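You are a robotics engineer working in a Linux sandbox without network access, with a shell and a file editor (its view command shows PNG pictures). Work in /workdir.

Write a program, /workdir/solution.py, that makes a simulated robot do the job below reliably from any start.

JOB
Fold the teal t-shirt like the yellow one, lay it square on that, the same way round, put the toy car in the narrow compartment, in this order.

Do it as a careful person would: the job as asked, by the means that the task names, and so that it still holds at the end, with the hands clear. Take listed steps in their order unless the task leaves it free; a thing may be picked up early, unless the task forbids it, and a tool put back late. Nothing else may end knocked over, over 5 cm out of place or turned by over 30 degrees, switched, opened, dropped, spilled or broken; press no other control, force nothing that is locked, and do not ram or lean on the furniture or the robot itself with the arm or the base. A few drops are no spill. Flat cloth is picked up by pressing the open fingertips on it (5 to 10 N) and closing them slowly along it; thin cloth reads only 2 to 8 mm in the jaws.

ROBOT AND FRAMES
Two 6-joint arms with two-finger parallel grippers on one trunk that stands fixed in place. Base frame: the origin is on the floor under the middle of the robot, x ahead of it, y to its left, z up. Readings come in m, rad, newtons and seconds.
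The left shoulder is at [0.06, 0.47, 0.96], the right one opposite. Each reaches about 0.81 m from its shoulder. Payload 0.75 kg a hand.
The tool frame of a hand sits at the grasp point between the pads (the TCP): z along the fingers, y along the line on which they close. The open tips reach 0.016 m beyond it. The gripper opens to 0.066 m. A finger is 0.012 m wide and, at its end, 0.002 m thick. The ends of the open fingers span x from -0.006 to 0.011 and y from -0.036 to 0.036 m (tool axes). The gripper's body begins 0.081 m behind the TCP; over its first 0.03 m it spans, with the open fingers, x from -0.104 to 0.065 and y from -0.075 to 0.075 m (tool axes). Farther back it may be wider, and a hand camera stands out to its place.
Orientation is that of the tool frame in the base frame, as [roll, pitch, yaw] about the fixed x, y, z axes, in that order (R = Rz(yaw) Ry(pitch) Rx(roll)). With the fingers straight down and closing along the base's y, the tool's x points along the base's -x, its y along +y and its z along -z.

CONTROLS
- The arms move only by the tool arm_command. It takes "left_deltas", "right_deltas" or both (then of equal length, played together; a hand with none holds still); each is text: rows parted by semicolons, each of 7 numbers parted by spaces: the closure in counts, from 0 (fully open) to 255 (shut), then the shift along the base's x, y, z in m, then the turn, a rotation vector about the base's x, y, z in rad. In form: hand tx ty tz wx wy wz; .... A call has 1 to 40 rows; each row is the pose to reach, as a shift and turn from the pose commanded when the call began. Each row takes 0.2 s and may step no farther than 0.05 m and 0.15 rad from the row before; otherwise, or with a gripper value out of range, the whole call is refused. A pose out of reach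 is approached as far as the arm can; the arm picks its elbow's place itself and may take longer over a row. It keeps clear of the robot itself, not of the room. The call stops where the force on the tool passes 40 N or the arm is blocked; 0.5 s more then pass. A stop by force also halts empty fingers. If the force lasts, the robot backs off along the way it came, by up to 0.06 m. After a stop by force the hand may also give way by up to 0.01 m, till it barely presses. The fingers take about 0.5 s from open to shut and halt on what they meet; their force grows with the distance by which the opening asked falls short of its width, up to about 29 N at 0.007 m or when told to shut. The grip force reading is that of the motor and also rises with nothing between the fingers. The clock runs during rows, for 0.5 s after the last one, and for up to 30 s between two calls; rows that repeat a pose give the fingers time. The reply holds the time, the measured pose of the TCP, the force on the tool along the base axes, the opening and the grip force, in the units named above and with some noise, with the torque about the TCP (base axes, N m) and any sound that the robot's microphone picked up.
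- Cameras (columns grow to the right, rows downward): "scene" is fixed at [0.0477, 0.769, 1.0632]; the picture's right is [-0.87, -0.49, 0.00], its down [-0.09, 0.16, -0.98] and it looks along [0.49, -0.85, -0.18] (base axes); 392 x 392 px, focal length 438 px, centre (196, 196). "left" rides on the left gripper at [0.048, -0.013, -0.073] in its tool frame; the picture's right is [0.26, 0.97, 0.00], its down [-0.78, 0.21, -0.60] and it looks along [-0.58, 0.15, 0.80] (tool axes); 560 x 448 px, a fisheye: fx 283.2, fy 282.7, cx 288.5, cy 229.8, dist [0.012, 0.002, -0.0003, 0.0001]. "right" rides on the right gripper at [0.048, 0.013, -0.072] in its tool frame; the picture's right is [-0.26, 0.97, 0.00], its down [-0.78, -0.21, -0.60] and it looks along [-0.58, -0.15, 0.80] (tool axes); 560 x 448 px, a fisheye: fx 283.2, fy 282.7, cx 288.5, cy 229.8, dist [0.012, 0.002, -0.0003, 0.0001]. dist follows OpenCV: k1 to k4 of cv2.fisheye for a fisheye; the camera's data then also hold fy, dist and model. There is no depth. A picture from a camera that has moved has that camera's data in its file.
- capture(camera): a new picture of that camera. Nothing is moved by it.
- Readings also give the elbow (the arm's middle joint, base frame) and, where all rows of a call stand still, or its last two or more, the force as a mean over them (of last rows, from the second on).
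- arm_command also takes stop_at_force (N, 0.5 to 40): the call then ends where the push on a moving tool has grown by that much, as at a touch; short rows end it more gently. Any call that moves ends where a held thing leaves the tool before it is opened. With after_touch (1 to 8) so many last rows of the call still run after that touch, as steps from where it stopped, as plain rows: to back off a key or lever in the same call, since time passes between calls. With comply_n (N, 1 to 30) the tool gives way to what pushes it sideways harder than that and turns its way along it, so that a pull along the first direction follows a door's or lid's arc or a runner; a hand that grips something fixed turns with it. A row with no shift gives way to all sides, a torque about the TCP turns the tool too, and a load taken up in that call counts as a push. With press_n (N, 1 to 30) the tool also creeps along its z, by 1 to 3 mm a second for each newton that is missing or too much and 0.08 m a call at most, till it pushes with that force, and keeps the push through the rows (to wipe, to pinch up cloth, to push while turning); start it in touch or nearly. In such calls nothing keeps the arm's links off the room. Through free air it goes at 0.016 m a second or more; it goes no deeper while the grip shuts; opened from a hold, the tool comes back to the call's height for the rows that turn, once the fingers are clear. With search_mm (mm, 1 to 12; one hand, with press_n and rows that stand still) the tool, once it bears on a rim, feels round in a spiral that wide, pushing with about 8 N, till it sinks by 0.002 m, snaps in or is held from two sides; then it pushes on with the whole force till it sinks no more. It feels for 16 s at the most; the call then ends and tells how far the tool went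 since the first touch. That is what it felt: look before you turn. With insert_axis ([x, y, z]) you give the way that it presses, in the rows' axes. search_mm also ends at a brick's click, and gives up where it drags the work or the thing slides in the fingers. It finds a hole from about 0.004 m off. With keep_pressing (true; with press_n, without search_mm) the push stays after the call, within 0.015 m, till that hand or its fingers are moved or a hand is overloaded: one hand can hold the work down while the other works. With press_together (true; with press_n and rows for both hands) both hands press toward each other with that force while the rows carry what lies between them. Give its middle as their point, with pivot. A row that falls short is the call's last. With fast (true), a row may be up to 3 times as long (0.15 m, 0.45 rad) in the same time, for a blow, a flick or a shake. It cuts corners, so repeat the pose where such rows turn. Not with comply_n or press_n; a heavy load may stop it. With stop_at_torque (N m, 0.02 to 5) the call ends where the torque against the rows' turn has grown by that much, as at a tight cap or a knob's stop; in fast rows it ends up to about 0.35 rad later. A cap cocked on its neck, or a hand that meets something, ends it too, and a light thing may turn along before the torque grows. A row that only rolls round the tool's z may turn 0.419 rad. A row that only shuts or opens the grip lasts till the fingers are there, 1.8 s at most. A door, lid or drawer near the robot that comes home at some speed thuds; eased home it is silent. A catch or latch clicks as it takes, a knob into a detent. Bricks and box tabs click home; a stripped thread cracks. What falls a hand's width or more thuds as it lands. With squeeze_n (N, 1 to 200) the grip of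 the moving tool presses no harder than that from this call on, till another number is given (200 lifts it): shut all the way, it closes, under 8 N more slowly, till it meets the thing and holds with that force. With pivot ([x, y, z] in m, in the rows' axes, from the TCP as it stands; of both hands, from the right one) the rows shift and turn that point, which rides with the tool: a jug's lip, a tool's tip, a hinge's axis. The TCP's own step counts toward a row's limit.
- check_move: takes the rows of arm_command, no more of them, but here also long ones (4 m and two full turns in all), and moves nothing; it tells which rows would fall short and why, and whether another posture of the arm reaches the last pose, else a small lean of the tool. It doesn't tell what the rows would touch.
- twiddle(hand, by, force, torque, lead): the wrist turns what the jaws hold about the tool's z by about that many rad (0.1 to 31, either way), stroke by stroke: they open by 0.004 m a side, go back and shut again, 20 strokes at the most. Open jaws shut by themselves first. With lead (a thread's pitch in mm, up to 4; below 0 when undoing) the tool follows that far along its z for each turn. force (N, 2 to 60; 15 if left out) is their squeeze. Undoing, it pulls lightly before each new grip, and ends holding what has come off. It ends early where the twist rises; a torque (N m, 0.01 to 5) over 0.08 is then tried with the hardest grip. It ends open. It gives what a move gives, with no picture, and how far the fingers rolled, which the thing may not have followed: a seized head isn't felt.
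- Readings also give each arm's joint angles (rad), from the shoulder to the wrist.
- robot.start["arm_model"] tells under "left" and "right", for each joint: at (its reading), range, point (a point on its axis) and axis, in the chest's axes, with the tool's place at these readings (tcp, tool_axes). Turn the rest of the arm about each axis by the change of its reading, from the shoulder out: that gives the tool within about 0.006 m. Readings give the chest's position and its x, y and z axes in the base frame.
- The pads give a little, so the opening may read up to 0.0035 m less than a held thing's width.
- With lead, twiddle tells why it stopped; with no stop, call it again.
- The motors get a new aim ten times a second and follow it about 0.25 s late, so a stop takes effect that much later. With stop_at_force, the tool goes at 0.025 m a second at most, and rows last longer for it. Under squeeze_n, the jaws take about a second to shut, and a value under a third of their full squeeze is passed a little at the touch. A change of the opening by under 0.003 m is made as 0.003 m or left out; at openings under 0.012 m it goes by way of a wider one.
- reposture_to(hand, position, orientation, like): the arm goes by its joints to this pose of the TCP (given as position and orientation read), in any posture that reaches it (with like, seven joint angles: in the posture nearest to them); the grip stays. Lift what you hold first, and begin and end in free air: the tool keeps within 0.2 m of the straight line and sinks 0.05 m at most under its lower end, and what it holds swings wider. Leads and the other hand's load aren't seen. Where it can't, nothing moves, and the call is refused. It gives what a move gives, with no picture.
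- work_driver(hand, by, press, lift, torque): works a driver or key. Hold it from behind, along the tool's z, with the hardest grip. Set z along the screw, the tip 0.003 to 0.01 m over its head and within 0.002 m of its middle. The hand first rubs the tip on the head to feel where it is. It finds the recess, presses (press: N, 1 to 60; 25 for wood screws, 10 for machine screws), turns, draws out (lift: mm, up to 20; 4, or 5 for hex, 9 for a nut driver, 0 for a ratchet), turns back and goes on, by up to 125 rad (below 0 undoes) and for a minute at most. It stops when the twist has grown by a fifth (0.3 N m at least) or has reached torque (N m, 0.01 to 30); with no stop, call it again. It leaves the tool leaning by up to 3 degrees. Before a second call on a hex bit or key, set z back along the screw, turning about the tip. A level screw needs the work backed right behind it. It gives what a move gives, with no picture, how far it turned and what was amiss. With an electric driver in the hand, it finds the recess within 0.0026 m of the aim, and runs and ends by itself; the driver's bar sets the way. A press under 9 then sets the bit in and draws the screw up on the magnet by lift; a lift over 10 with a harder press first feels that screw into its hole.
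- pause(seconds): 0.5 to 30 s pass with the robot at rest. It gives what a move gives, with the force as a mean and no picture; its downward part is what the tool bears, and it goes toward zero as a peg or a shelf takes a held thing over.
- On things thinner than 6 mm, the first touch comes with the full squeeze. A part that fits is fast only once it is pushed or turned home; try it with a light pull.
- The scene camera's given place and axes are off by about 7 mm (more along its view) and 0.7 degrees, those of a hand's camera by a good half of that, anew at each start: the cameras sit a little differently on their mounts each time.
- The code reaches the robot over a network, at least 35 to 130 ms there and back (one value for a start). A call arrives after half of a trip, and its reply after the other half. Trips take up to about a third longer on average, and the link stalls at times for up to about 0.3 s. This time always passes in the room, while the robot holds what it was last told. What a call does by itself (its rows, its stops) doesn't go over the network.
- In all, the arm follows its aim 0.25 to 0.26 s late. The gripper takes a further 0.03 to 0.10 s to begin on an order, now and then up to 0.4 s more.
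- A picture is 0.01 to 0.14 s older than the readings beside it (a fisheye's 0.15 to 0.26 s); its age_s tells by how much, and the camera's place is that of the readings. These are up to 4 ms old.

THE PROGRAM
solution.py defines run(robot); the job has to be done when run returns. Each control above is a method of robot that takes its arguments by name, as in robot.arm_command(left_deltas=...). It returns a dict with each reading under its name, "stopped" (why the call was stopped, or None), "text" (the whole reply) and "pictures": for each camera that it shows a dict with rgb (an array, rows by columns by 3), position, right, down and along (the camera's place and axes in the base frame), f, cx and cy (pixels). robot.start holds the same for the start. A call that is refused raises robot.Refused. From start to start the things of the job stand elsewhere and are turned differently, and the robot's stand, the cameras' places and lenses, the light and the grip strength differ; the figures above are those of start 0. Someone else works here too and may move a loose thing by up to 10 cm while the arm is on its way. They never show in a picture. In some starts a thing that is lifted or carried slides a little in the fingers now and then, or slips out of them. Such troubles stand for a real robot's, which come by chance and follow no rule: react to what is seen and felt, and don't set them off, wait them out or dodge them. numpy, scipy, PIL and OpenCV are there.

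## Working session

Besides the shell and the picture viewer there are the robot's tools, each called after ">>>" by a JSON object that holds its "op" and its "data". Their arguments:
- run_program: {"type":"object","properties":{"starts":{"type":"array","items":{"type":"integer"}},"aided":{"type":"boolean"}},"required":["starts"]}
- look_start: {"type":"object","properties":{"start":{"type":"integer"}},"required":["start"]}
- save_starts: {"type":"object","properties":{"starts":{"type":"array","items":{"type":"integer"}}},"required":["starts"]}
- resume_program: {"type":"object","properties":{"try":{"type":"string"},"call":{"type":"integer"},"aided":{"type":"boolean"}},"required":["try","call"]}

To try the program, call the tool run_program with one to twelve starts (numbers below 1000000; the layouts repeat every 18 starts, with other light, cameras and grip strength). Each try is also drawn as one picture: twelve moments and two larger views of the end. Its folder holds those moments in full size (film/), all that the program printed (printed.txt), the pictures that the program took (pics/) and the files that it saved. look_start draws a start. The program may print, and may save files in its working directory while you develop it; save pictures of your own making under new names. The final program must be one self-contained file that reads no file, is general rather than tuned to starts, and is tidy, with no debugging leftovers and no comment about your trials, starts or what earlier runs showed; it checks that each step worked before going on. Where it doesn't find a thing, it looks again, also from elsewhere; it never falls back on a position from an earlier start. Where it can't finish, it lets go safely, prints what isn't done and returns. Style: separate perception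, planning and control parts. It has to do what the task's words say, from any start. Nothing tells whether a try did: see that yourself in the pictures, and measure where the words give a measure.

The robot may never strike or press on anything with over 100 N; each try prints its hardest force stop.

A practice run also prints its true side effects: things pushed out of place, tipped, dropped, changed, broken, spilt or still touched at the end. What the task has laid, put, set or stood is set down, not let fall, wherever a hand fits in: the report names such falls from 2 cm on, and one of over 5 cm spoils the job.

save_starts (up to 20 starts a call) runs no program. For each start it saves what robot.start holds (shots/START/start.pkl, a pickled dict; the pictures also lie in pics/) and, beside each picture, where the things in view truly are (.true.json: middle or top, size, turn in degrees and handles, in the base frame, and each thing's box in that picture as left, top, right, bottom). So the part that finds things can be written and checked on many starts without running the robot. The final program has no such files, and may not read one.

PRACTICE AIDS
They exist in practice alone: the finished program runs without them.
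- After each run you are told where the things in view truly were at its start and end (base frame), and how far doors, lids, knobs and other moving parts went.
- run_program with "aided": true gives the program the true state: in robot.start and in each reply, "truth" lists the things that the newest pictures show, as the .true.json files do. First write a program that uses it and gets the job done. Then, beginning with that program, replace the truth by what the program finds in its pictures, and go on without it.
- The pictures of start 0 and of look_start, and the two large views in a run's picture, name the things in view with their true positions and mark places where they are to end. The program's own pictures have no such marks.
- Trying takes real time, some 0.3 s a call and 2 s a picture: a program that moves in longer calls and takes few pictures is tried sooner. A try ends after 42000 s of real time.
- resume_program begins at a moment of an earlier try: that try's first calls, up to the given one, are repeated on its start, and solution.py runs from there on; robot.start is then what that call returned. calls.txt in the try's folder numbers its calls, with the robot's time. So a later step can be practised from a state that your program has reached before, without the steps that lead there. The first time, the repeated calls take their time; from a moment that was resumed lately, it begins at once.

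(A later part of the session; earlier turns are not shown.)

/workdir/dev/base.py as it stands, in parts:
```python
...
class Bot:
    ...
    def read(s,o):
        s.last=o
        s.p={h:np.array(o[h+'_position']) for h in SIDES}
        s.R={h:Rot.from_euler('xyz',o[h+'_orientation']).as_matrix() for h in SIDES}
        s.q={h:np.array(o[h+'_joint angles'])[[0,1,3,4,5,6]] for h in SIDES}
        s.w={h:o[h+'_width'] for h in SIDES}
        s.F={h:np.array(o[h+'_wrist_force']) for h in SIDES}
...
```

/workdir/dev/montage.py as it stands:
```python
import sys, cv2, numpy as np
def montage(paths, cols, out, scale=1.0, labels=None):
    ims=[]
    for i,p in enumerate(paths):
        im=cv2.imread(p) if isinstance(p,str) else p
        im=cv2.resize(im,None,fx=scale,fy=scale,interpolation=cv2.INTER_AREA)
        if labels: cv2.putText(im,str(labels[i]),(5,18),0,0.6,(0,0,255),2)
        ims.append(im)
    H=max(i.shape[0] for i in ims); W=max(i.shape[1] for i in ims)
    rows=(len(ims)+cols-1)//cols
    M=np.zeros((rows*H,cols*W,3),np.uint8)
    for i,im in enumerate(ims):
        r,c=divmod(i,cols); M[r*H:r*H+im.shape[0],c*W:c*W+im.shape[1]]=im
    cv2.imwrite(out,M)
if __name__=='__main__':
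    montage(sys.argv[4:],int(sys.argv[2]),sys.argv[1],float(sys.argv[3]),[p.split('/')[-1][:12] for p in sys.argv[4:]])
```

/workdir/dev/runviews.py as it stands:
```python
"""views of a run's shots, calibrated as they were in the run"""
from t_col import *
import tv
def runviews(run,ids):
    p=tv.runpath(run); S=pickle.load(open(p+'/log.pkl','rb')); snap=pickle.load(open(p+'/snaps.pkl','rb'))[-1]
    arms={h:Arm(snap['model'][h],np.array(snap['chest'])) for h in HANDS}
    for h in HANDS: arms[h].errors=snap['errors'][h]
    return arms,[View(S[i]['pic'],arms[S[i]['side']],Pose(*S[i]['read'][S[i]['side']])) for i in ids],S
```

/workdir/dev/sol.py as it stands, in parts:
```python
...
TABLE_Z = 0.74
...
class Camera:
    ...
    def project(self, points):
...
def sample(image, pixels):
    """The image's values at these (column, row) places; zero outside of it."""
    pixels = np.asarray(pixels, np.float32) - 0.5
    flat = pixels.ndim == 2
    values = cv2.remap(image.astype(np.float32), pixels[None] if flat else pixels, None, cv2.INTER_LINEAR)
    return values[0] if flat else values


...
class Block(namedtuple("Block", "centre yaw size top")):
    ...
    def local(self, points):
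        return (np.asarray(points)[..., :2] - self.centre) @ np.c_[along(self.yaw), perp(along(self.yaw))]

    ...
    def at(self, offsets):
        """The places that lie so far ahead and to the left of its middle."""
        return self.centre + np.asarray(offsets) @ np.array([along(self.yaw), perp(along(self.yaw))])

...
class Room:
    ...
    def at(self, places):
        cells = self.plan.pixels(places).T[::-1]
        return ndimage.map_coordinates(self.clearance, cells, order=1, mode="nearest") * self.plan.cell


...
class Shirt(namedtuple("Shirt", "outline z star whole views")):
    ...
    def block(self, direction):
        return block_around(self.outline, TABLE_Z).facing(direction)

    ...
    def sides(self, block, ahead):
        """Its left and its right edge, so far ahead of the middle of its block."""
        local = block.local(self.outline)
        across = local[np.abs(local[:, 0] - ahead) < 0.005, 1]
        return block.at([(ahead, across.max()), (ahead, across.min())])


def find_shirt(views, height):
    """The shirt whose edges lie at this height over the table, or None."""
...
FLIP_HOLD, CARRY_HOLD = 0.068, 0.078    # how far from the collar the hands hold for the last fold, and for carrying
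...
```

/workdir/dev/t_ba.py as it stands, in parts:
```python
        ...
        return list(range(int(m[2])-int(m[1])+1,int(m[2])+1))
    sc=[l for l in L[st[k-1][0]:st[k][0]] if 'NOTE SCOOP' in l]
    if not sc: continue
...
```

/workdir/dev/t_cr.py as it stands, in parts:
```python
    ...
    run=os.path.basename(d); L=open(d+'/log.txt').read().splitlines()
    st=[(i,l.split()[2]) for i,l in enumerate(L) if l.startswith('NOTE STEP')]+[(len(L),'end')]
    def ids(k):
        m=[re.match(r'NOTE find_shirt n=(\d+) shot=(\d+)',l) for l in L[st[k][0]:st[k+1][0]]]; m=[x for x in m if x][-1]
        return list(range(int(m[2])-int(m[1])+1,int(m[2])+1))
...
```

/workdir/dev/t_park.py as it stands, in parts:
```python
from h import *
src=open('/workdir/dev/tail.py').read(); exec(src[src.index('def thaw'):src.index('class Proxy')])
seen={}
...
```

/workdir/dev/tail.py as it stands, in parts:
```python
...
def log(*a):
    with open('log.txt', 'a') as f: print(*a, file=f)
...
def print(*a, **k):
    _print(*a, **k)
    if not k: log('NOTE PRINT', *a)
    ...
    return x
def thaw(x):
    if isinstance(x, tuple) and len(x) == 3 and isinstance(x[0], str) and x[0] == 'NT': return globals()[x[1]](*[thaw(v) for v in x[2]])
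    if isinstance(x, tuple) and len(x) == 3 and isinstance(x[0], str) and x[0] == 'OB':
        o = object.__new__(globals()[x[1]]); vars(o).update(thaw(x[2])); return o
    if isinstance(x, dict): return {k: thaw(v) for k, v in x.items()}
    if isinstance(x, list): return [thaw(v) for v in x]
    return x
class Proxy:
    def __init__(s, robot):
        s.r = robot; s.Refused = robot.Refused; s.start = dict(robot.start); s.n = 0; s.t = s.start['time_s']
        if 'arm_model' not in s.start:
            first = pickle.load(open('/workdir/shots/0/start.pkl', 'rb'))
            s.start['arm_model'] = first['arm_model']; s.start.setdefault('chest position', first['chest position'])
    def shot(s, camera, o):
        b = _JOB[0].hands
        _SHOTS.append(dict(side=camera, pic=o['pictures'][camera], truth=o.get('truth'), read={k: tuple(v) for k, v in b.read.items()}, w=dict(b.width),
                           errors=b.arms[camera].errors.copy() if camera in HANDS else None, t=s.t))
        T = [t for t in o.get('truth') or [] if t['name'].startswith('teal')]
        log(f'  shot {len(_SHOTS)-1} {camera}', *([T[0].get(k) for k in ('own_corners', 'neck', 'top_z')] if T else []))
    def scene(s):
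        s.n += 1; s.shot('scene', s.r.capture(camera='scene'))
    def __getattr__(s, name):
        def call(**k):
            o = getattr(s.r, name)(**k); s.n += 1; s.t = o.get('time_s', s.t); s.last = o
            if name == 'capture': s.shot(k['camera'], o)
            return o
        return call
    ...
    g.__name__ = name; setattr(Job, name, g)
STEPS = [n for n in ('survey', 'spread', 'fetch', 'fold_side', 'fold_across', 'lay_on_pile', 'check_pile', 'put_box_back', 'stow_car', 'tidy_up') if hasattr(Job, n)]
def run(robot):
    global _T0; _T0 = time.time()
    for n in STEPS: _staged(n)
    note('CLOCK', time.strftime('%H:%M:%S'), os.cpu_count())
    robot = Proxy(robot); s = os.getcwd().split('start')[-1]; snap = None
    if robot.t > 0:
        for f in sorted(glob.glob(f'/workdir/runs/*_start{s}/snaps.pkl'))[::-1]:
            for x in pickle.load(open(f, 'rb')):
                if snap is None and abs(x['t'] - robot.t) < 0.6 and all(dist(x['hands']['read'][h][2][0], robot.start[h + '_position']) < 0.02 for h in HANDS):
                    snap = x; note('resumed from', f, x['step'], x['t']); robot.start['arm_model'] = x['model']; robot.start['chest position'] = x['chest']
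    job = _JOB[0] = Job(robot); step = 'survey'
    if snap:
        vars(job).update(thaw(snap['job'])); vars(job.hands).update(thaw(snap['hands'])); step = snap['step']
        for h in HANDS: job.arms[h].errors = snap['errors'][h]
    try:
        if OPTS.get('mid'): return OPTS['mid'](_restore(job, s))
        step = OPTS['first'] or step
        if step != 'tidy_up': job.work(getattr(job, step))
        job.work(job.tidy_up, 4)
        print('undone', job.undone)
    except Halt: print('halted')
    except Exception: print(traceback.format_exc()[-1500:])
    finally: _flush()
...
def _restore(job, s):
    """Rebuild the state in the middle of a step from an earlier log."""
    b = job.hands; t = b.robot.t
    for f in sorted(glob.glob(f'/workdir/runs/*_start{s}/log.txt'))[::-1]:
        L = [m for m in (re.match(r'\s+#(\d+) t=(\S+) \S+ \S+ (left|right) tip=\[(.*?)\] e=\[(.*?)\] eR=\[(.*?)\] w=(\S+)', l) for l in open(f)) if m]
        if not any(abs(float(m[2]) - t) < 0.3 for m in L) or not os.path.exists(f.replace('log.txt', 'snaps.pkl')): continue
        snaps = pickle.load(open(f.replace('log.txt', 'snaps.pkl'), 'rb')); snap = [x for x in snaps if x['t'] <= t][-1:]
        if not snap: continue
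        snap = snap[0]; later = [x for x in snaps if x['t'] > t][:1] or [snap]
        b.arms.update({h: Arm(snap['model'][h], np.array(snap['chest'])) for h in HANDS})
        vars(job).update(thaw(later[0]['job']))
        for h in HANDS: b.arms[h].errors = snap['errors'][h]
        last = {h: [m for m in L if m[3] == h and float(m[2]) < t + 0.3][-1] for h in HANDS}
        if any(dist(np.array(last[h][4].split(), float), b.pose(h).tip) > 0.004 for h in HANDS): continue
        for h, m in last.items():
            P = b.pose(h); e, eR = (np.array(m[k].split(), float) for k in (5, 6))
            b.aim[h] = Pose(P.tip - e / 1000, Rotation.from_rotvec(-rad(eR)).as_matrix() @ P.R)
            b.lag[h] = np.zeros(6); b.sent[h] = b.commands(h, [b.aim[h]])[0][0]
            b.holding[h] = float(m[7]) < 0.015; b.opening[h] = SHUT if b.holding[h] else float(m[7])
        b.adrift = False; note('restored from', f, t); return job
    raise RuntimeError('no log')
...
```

View /workdir/dev/t.png

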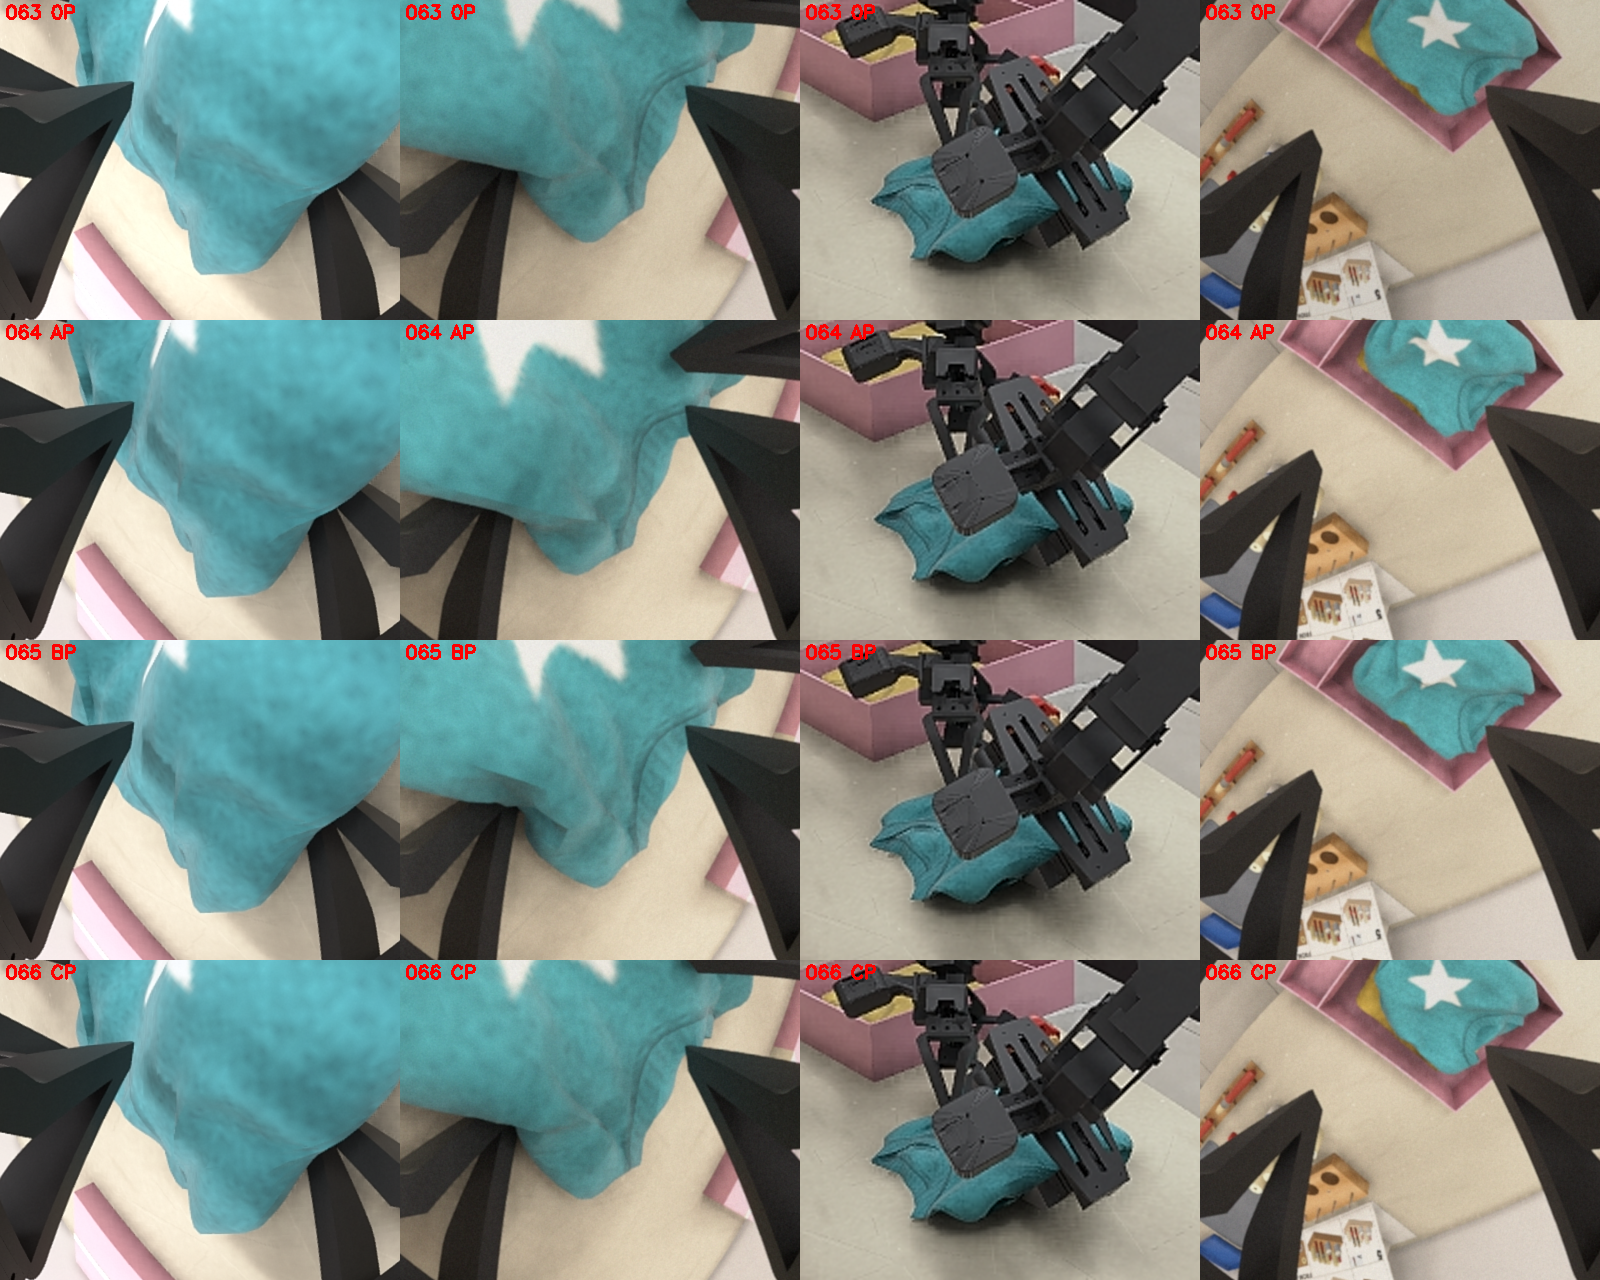

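```bash
cd /workdir/dev && grep -h CLOCK ../runs/06[3-6]*/log.txt; tail -qn1 ../runs/06[3-6]*/log.txt; grep -h "STEP" ../runs/064*/log.txt; cat > t_hm.py <<'EOF'
from h import *
from runviews import runviews
src=open('/workdir/dev/tail.py').read(); exec(src[src.index('def thaw'):src.index('class Proxy')])
ims=[];lab=[]
def rect(V,fr,h,L=0.22):
    g=np.stack(np.meshgrid(np.arange(L,-L,-0.001),np.arange(0.13,-0.13,-0.001),indexing='ij'),-1); P=np.dstack([fr.at(g),np.full(g.shape[:2],TABLE_Z+h)])
    v=max(V,key=lambda v:(sample(~v.hidden,v.project(P))>0.99)[30:-30,30:230].sum()); px=v.project(P)
    return np.dstack([sample(v.rgb[...,c],px) for c in (2,1,0)]).astype(np.uint8).copy()
for d in sum((sorted(glob.glob('/workdir/runs/'+p+'*')) for p in sys.argv[1].split(',')),[]):
    run=os.path.basename(d); L=open(d+'/log.txt').read().splitlines()
    st=[(i,l.split()[2]) for i,l in enumerate(L) if l.startswith('NOTE STEP')]+[(len(L),'end')]
    def ids(k):
        m=[re.match(r'NOTE find_shirt n=(\d+) shot=(\d+)',l) for l in L[st[k][0]:st[k+1][0]]]; m=[x for x in m if x][-1]
        return list(range(int(m[2])-int(m[1])+1,int(m[2])+1))
    for k,(i,n) in enumerate(st[:-1]):
        if not(n=='fold_across' and st[k+1][1]=='lay_on_pile'): continue
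        a,b=ids(k),ids(k+1); kk=[j for j in range(k,len(st)) if st[j][1]=='check_pile']
        c=ids(kk[0]) if kk else b
        arms,V,S=runviews(run,a+b+c); VA,VB,VC=V[:len(a)],V[len(a):len(a)+len(b)],V[len(a)+len(b):]
        T=lambda i,n:([t for t in S[i]['truth'] or [] if t['name'].startswith(n)]+[None])[0]
        s0=find_shirt(VA,0.008); p0=s0.block(0.0); s1=find_shirt(VB,0.018); p1=s1.block(0.0); p2=find_shirt(VC,0.064).block(0.0)
        sc=[eval(l[11:]) for l in L[st[k+1][0]:] if 'NOTE SCOOP' in l][:1]
        f=lambda p,t:(p.local(t['own_corners'][:2])*1000).round().astype(int).tolist() if t else None
        print(run,'strip',(p0.size*1000).round(),f(p0,T(a[-1],'teal')),'packet',(p1.size*1000).round(),f(p1,T(b[-1],'teal')),'laid',f(p2,T(c[-1],'teal')),[(x['left'][0],x['right'][0]) for x in sc])
        ims.append(rect(VA,p0,0.008)); lab.append(run[9:])
montage(ims[:18],6,'/workdir/dev/t.png',1,lab[:18])
EOF
python3 t_hm.py 062_,060_
```

```text
NOTE CLOCK 10:54:52 2
NOTE CLOCK 10:59:23 2
NOTE CLOCK 11:04:57 2
NOTE CLOCK 11:10:11 2
NOTE PRINT halted
NOTE PRINT halted
NOTE PRINT halted
NOTE PRINT halted
NOTE STEP lay_on_pile after call 0 t=268.1 real=0
NOTE STEP check_pile after call 26 t=312.0 real=288
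NOTE STEP put_box_back after call 39 t=329.8 real=302
062_start123 strip [378. 145.] [[180, 17], [186, -3]] packet [190. 179.] [[52, 20], [63, 1]] laid [[57, 19], [62, -5]] [(0.0078, 0.007)]
062_start124 strip [380. 159.] [[179, 42], [189, -7]] packet [197. 174.] [[54, 26], [65, -16]] laid [[66, 11], [64, -37]] [(0.0089, 0.0064)]
062_start125 strip [370. 162.] [[168, 40], [161, 1]] packet [201. 198.] [[37, 51], [26, 2]] laid [[49, 52], [27, 14]] [(0.0089, 0.007)]
062_start126 strip [376. 150.] [[167, 63], [179, 14]] packet [194. 183.] [[44, 55], [56, 6]] laid [[56, 57], [-8, 61]] [(0.0085, 0.0043)]
062_start127 strip [367. 151.] [[166, 59], [172, -4]] packet [197. 191.] [[38, 68], [40, 0]] laid [[40, 56], [40, -9]] [(0.008, 0.0055)]
062_start128 strip [380. 165.] [[176, 30], [186, -20]] packet [200. 179.] [[54, 25], [62, -23]] laid [[57, 28], [57, -16]] [(0.008, 0.0098)]
062_start129 strip [376. 162.] [[169, 31], [181, -26]] packet [192. 174.] [[49, 43], [61, -13]] laid [[54, 46], [43, -7]] [(0.0106, 0.0053)]
062_start130 strip [377. 162.] [[182, 43], [171, -6]] packet [190. 190.] [[68, 39], [54, -12]] laid [[65, 45], [53, -5]] [(0.0078, 0.0065)]
062_start131 strip [378. 150.] [[177, 32], [184, -6]] packet [187. 176.] [[62, 26], [68, -10]] laid [[63, 28], [67, -11]] [(0.0076, 0.0068)]
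062_start132 strip [373. 169.] [[170, 37], [163, -14]] packet [200. 187.] [[51, 25], [36, -21]] laid [[62, 18], [26, -28]] [(0.0068, 0.0068)]
062_start133 strip [377. 146.] [[162, 57], [173, 20]] packet [184. 171.] [[42, 56], [56, 20]] laid [[23, 59], [-87, 91]] [(0.0304, 0.0296)]
062_start133 strip [369. 147.] [[182, 40], [167, -10]] packet [197. 171.] [[51, 41], [42, -3]] laid [[51, 38], [-25, 74]] [(0.03, 0.03)]
062_start134 strip [377. 166.] [[169, 22], [171, 0]] packet [190. 200.] [[51, 21], [49, -5]] laid [[56, 27], [47, 6]] [(0.0076, 0.0074)]
060_start104 strip [375. 154.] [[172, 60], [171, 19]] packet [186. 189.] [[64, 65], [67, 21]] laid [[63, 57], [63, 13]] [(0.009, 0.0061)]
060_start104 strip [380. 156.] [[181, 15], [188, -15]] packet [190. 181.] [[65, 13], [76, -21]] laid [[63, 19], [68, -27]] [(0.0068, 0.0082)]
060_start106 strip [375. 158.] [[174, -5], [179, -34]] packet [193. 192.] [[52, 17], [61, -12]] laid [[69, 12], [-22, 68]] [(0.0071, 0.0067)]
060_start108 strip [383. 159.] [[183, 40], [177, 6]] packet [196. 188.] [[59, 29], [51, 2]] laid [[57, 49], [64, -8]] [(0.0081, 0.009)]
060_start108 strip [384. 153.] [[175, 47], [180, -2]] packet [194. 182.] [[54, 54], [63, 7]] laid [[57, 49], [64, -8]] [(0.0093, 0.0054)]
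```

View /workdir/dev/t.png

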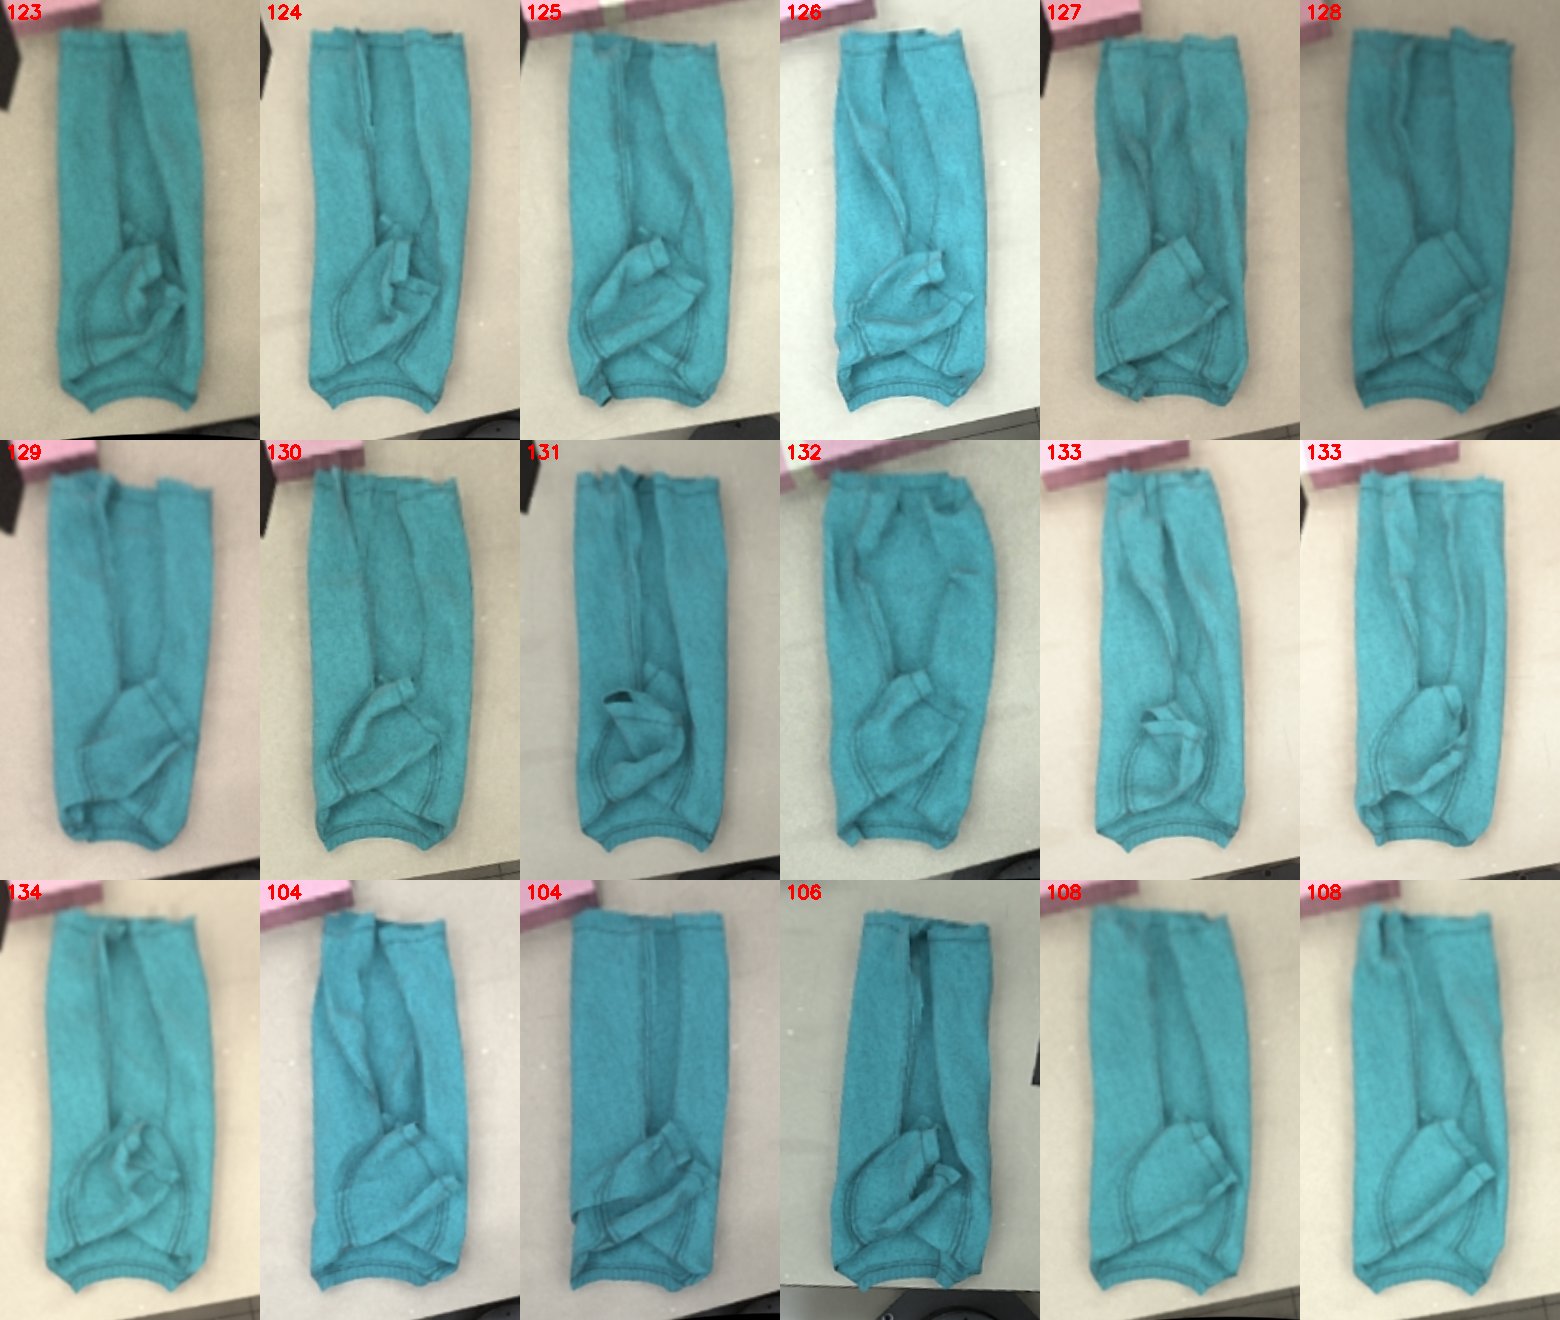

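```bash
cd /workdir/dev && python3 - <<'EOF'
s=open('t_hm.py').read()
s=s.replace("print(run,'strip',(p0.size*1000).round(),f(p0,T(a[-1],'teal')),","e=lambda x:(p0.local(s0.sides(p0,x))[:,1]*1000).round().astype(int).tolist()\n        print(run,'yaw',round(np.degrees(p0.yaw)),'collar',e(FLIP_HOLD-p0.size[0]/2),'mid',e(0),'hem',e(p0.size[0]/2-0.045),")
open('t_hm.py','w').write(s)
EOF
python3 t_hm.py 062_,061_,060_; echo "AA AAB" > queue.txt
```

```text
062_start123 yaw -10 collar [72, -72] mid [69, -71] hem [70, -61] packet [190. 179.] [[52, 20], [63, 1]] laid [[57, 19], [62, -5]] [(0.0078, 0.007)]
062_start124 yaw -13 collar [78, -63] mid [73, -75] hem [79, -75] packet [197. 174.] [[54, 26], [65, -16]] laid [[66, 11], [64, -37]] [(0.0089, 0.0064)]
062_start125 yaw -9 collar [81, -75] mid [79, -80] hem [79, -68] packet [201. 198.] [[37, 51], [26, 2]] laid [[49, 52], [27, 14]] [(0.0089, 0.007)]
062_start126 yaw -12 collar [73, -74] mid [72, -74] hem [69, -60] packet [194. 183.] [[44, 55], [56, 6]] laid [[56, 57], [-8, 61]] [(0.0085, 0.0043)]
062_start127 yaw -11 collar [75, -75] mid [72, -73] hem [72, -72] packet [197. 191.] [[38, 68], [40, 0]] laid [[40, 56], [40, -9]] [(0.008, 0.0055)]
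062_start128 yaw -15 collar [77, -66] mid [78, -79] hem [80, -79] packet [200. 179.] [[54, 25], [62, -23]] laid [[57, 28], [57, -16]] [(0.008, 0.0098)]
062_start129 yaw -11 collar [76, -61] mid [80, -76] hem [81, -79] packet [192. 174.] [[49, 43], [61, -13]] laid [[54, 46], [43, -7]] [(0.0106, 0.0053)]
062_start130 yaw -9 collar [76, -73] mid [77, -80] hem [78, -70] packet [190. 190.] [[68, 39], [54, -12]] laid [[65, 45], [53, -5]] [(0.0078, 0.0065)]
062_start131 yaw -10 collar [73, -72] mid [69, -75] hem [74, -69] packet [187. 176.] [[62, 26], [68, -10]] laid [[63, 28], [67, -11]] [(0.0076, 0.0068)]
062_start132 yaw -15 collar [77, -62] mid [80, -82] hem [85, -73] packet [200. 187.] [[51, 25], [36, -21]] laid [[62, 18], [26, -28]] [(0.0068, 0.0068)]
062_start133 yaw -12 collar [72, -72] mid [67, -69] hem [64, -52] packet [184. 171.] [[42, 56], [56, 20]] laid [[23, 59], [-87, 91]] [(0.0304, 0.0296)]
062_start133 yaw -10 collar [72, -65] mid [72, -73] hem [70, -71] packet [197. 171.] [[51, 41], [42, -3]] laid [[51, 38], [-25, 74]] [(0.03, 0.03)]
062_start134 yaw -10 collar [82, -77] mid [79, -82] hem [79, -69] packet [190. 200.] [[51, 21], [49, -5]] laid [[56, 27], [47, 6]] [(0.0076, 0.0074)]
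061_start111 yaw -15 collar [78, -77] mid [70, -77] hem [78, -61] packet [189. 182.] None laid None [(0.0087, 0.0034)]
061_start111 yaw -24 collar [82, -58] mid [72, -80] hem [76, -89] packet [196. 188.] None laid None [(0.0068, 0.0068)]
061_start112 yaw -11 collar [78, -74] mid [77, -77] hem [76, -61] packet [199. 185.] None laid None [(0.008, 0.0049)]
061_start113 yaw -10 collar [78, -75] mid [76, -79] hem [74, -69] packet [200. 196.] None laid None [(0.0068, 0.0086)]
061_start114 yaw -11 collar [78, -72] mid [75, -78] hem [78, -67] packet [193. 184.] None laid None [(0.0075, 0.0046)]
061_start115 yaw -16 collar [74, -69] mid [74, -75] hem [69, -59] packet [194. 159.] None laid None [(0.0083, 0.0073)]
061_start116 yaw -11 collar [77, -77] mid [76, -73] hem [72, -60] packet [198. 188.] None laid None [(0.0062, 0.0062)]
061_start117 yaw -10 collar [82, -75] mid [78, -82] hem [80, -75] packet [206. 194.] None laid None [(0.0073, 0.0075)]
061_start118 yaw -9 collar [77, -70] mid [77, -77] hem [74, -68] packet [207. 184.] None laid None [(0.0064, 0.0084)]
061_start119 yaw -12 collar [80, -65] mid [66, -78] hem [76, -77] packet [189. 176.] None laid None [(0.0068, 0.0079)]
061_start120 yaw -11 collar [76, -69] mid [72, -76] hem [75, -67] packet [194. 188.] None laid None [(0.0066, 0.0082)]
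061_start121 yaw -12 collar [81, -70] mid [77, -79] hem [81, -68] packet [194. 188.] None laid None [(0.0078, 0.0045)]
061_start122 yaw -12 collar [73, -71] mid [74, -78] hem [77, -72] packet [188. 177.] None laid None [(0.0067, 0.0063)]
060_start104 yaw -13 collar [75, -75] mid [75, -76] hem [67, -58] packet [186. 189.] [[64, 65], [67, 21]] laid [[63, 57], [63, 13]] [(0.009, 0.0061)]
060_start104 yaw -15 collar [76, -65] mid [76, -76] hem [76, -76] packet [190. 181.] [[65, 13], [76, -21]] laid [[63, 19], [68, -27]] [(0.0068, 0.0082)]
060_start106 yaw 1 collar [79, -79] mid [69, -77] hem [51, -79] packet [193. 192.] [[52, 17], [61, -12]] laid [[69, 12], [-22, 68]] [(0.0071, 0.0067)]
060_start108 yaw -11 collar [79, -73] mid [75, -79] hem [78, -64] packet [196. 188.] [[59, 29], [51, 2]] laid [[57, 49], [64, -8]] [(0.0081, 0.009)]
060_start108 yaw -10 collar [75, -73] mid [75, -73] hem [71, -63] packet [194. 182.] [[54, 54], [63, 7]] laid [[57, 49], [64, -8]] [(0.0093, 0.0054)]
```

>>> {"op": "resume_program", "data": {"try": "062_start133", "call": 148, "aided": true}}

```text
start 133: the program ran to its end; ended at 328 s after 35 calls; force stops 0; side effects: none; picture: runs/067_start133/film.png
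truly, at the start (base frame, m): teal t-shirt middle [0.474, 0.234, 0.762], its own corners (two of the hem, then the upper outer ends) [[0.391, 0.258, 0.742], [0.439, 0.157, 0.741], [0.499, 0.149, 0.741], [0.403, 0.331, 0.741]], the middle of its top edge [0.531, 0.21, 0.742], 26% lying open; toy car middle [0.397, -0.285, 0.759], turned 3.0 degrees; narrow compartment top [0.535, -0.376, 0.77], turned -96.0 degrees
truly, at the end (base frame, m): teal t-shirt middle [0.428, -0.21, 0.803], its own corners (two of the hem, then the upper outer ends) [[0.464, -0.15, 0.794], [0.486, -0.188, 0.795], [0.428, -0.185, 0.817], [0.411, -0.178, 0.798]], the middle of its top edge [0.52, -0.204, 0.786], 25% lying open; toy car middle [0.352, -0.068, 0.759], turned 0.0 degrees; narrow compartment top [0.288, -0.255, 0.77], turned -76.0 degrees; folded yellow t-shirt middle [0.437, -0.216, 0.774], turned -76.0 degrees; pink gift box middle [0.406, -0.225, 0.774], turned -76.0 degrees; folded white t-shirt middle [0.437, -0.213, 0.754], turned -76.0 degrees; small glue bottle middle [0.435, -0.57, 0.793], turned -90.0 degrees
AA {'left': 0.008, 'right': 0.008} {'left': np.float64(-0.0008748650821476245), 'right': np.float64(0.0020189177306088046)}
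halted
```

>>> {"op": "resume_program", "data": {"try": "062_start133", "call": 148, "aided": true}}

```text
start 133: the program ran to its end; ended at 328 s after 35 calls; force stops 0; side effects: none; picture: runs/068_start133/film.png
truly, at the start (base frame, m): teal t-shirt middle [0.474, 0.234, 0.762], its own corners (two of the hem, then the upper outer ends) [[0.391, 0.258, 0.742], [0.439, 0.157, 0.741], [0.499, 0.149, 0.741], [0.403, 0.331, 0.741]], the middle of its top edge [0.531, 0.21, 0.742], 26% lying open; toy car middle [0.397, -0.285, 0.759], turned 3.0 degrees; narrow compartment top [0.535, -0.376, 0.77], turned -96.0 degrees
truly, at the end (base frame, m): teal t-shirt middle [0.418, -0.197, 0.804], its own corners (two of the hem, then the upper outer ends) [[0.454, -0.137, 0.803], [0.393, -0.156, 0.786], [0.431, -0.174, 0.821], [0.411, -0.174, 0.809]], the middle of its top edge [0.496, -0.18, 0.788], 26% lying open; toy car middle [0.352, -0.068, 0.759], turned 0.0 degrees; narrow compartment top [0.287, -0.254, 0.77], turned -76.0 degrees; folded yellow t-shirt middle [0.436, -0.215, 0.774], turned -76.0 degrees; pink gift box middle [0.405, -0.224, 0.774], turned -76.0 degrees; folded white t-shirt middle [0.436, -0.212, 0.754], turned -76.0 degrees; small glue bottle middle [0.435, -0.57, 0.793], turned -90.0 degrees
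AAB {'left': 0.0096, 'right': 0.0072} {'left': np.float64(-0.0008014486155174527), 'right': np.float64(0.002595911790519656)}
halted
```

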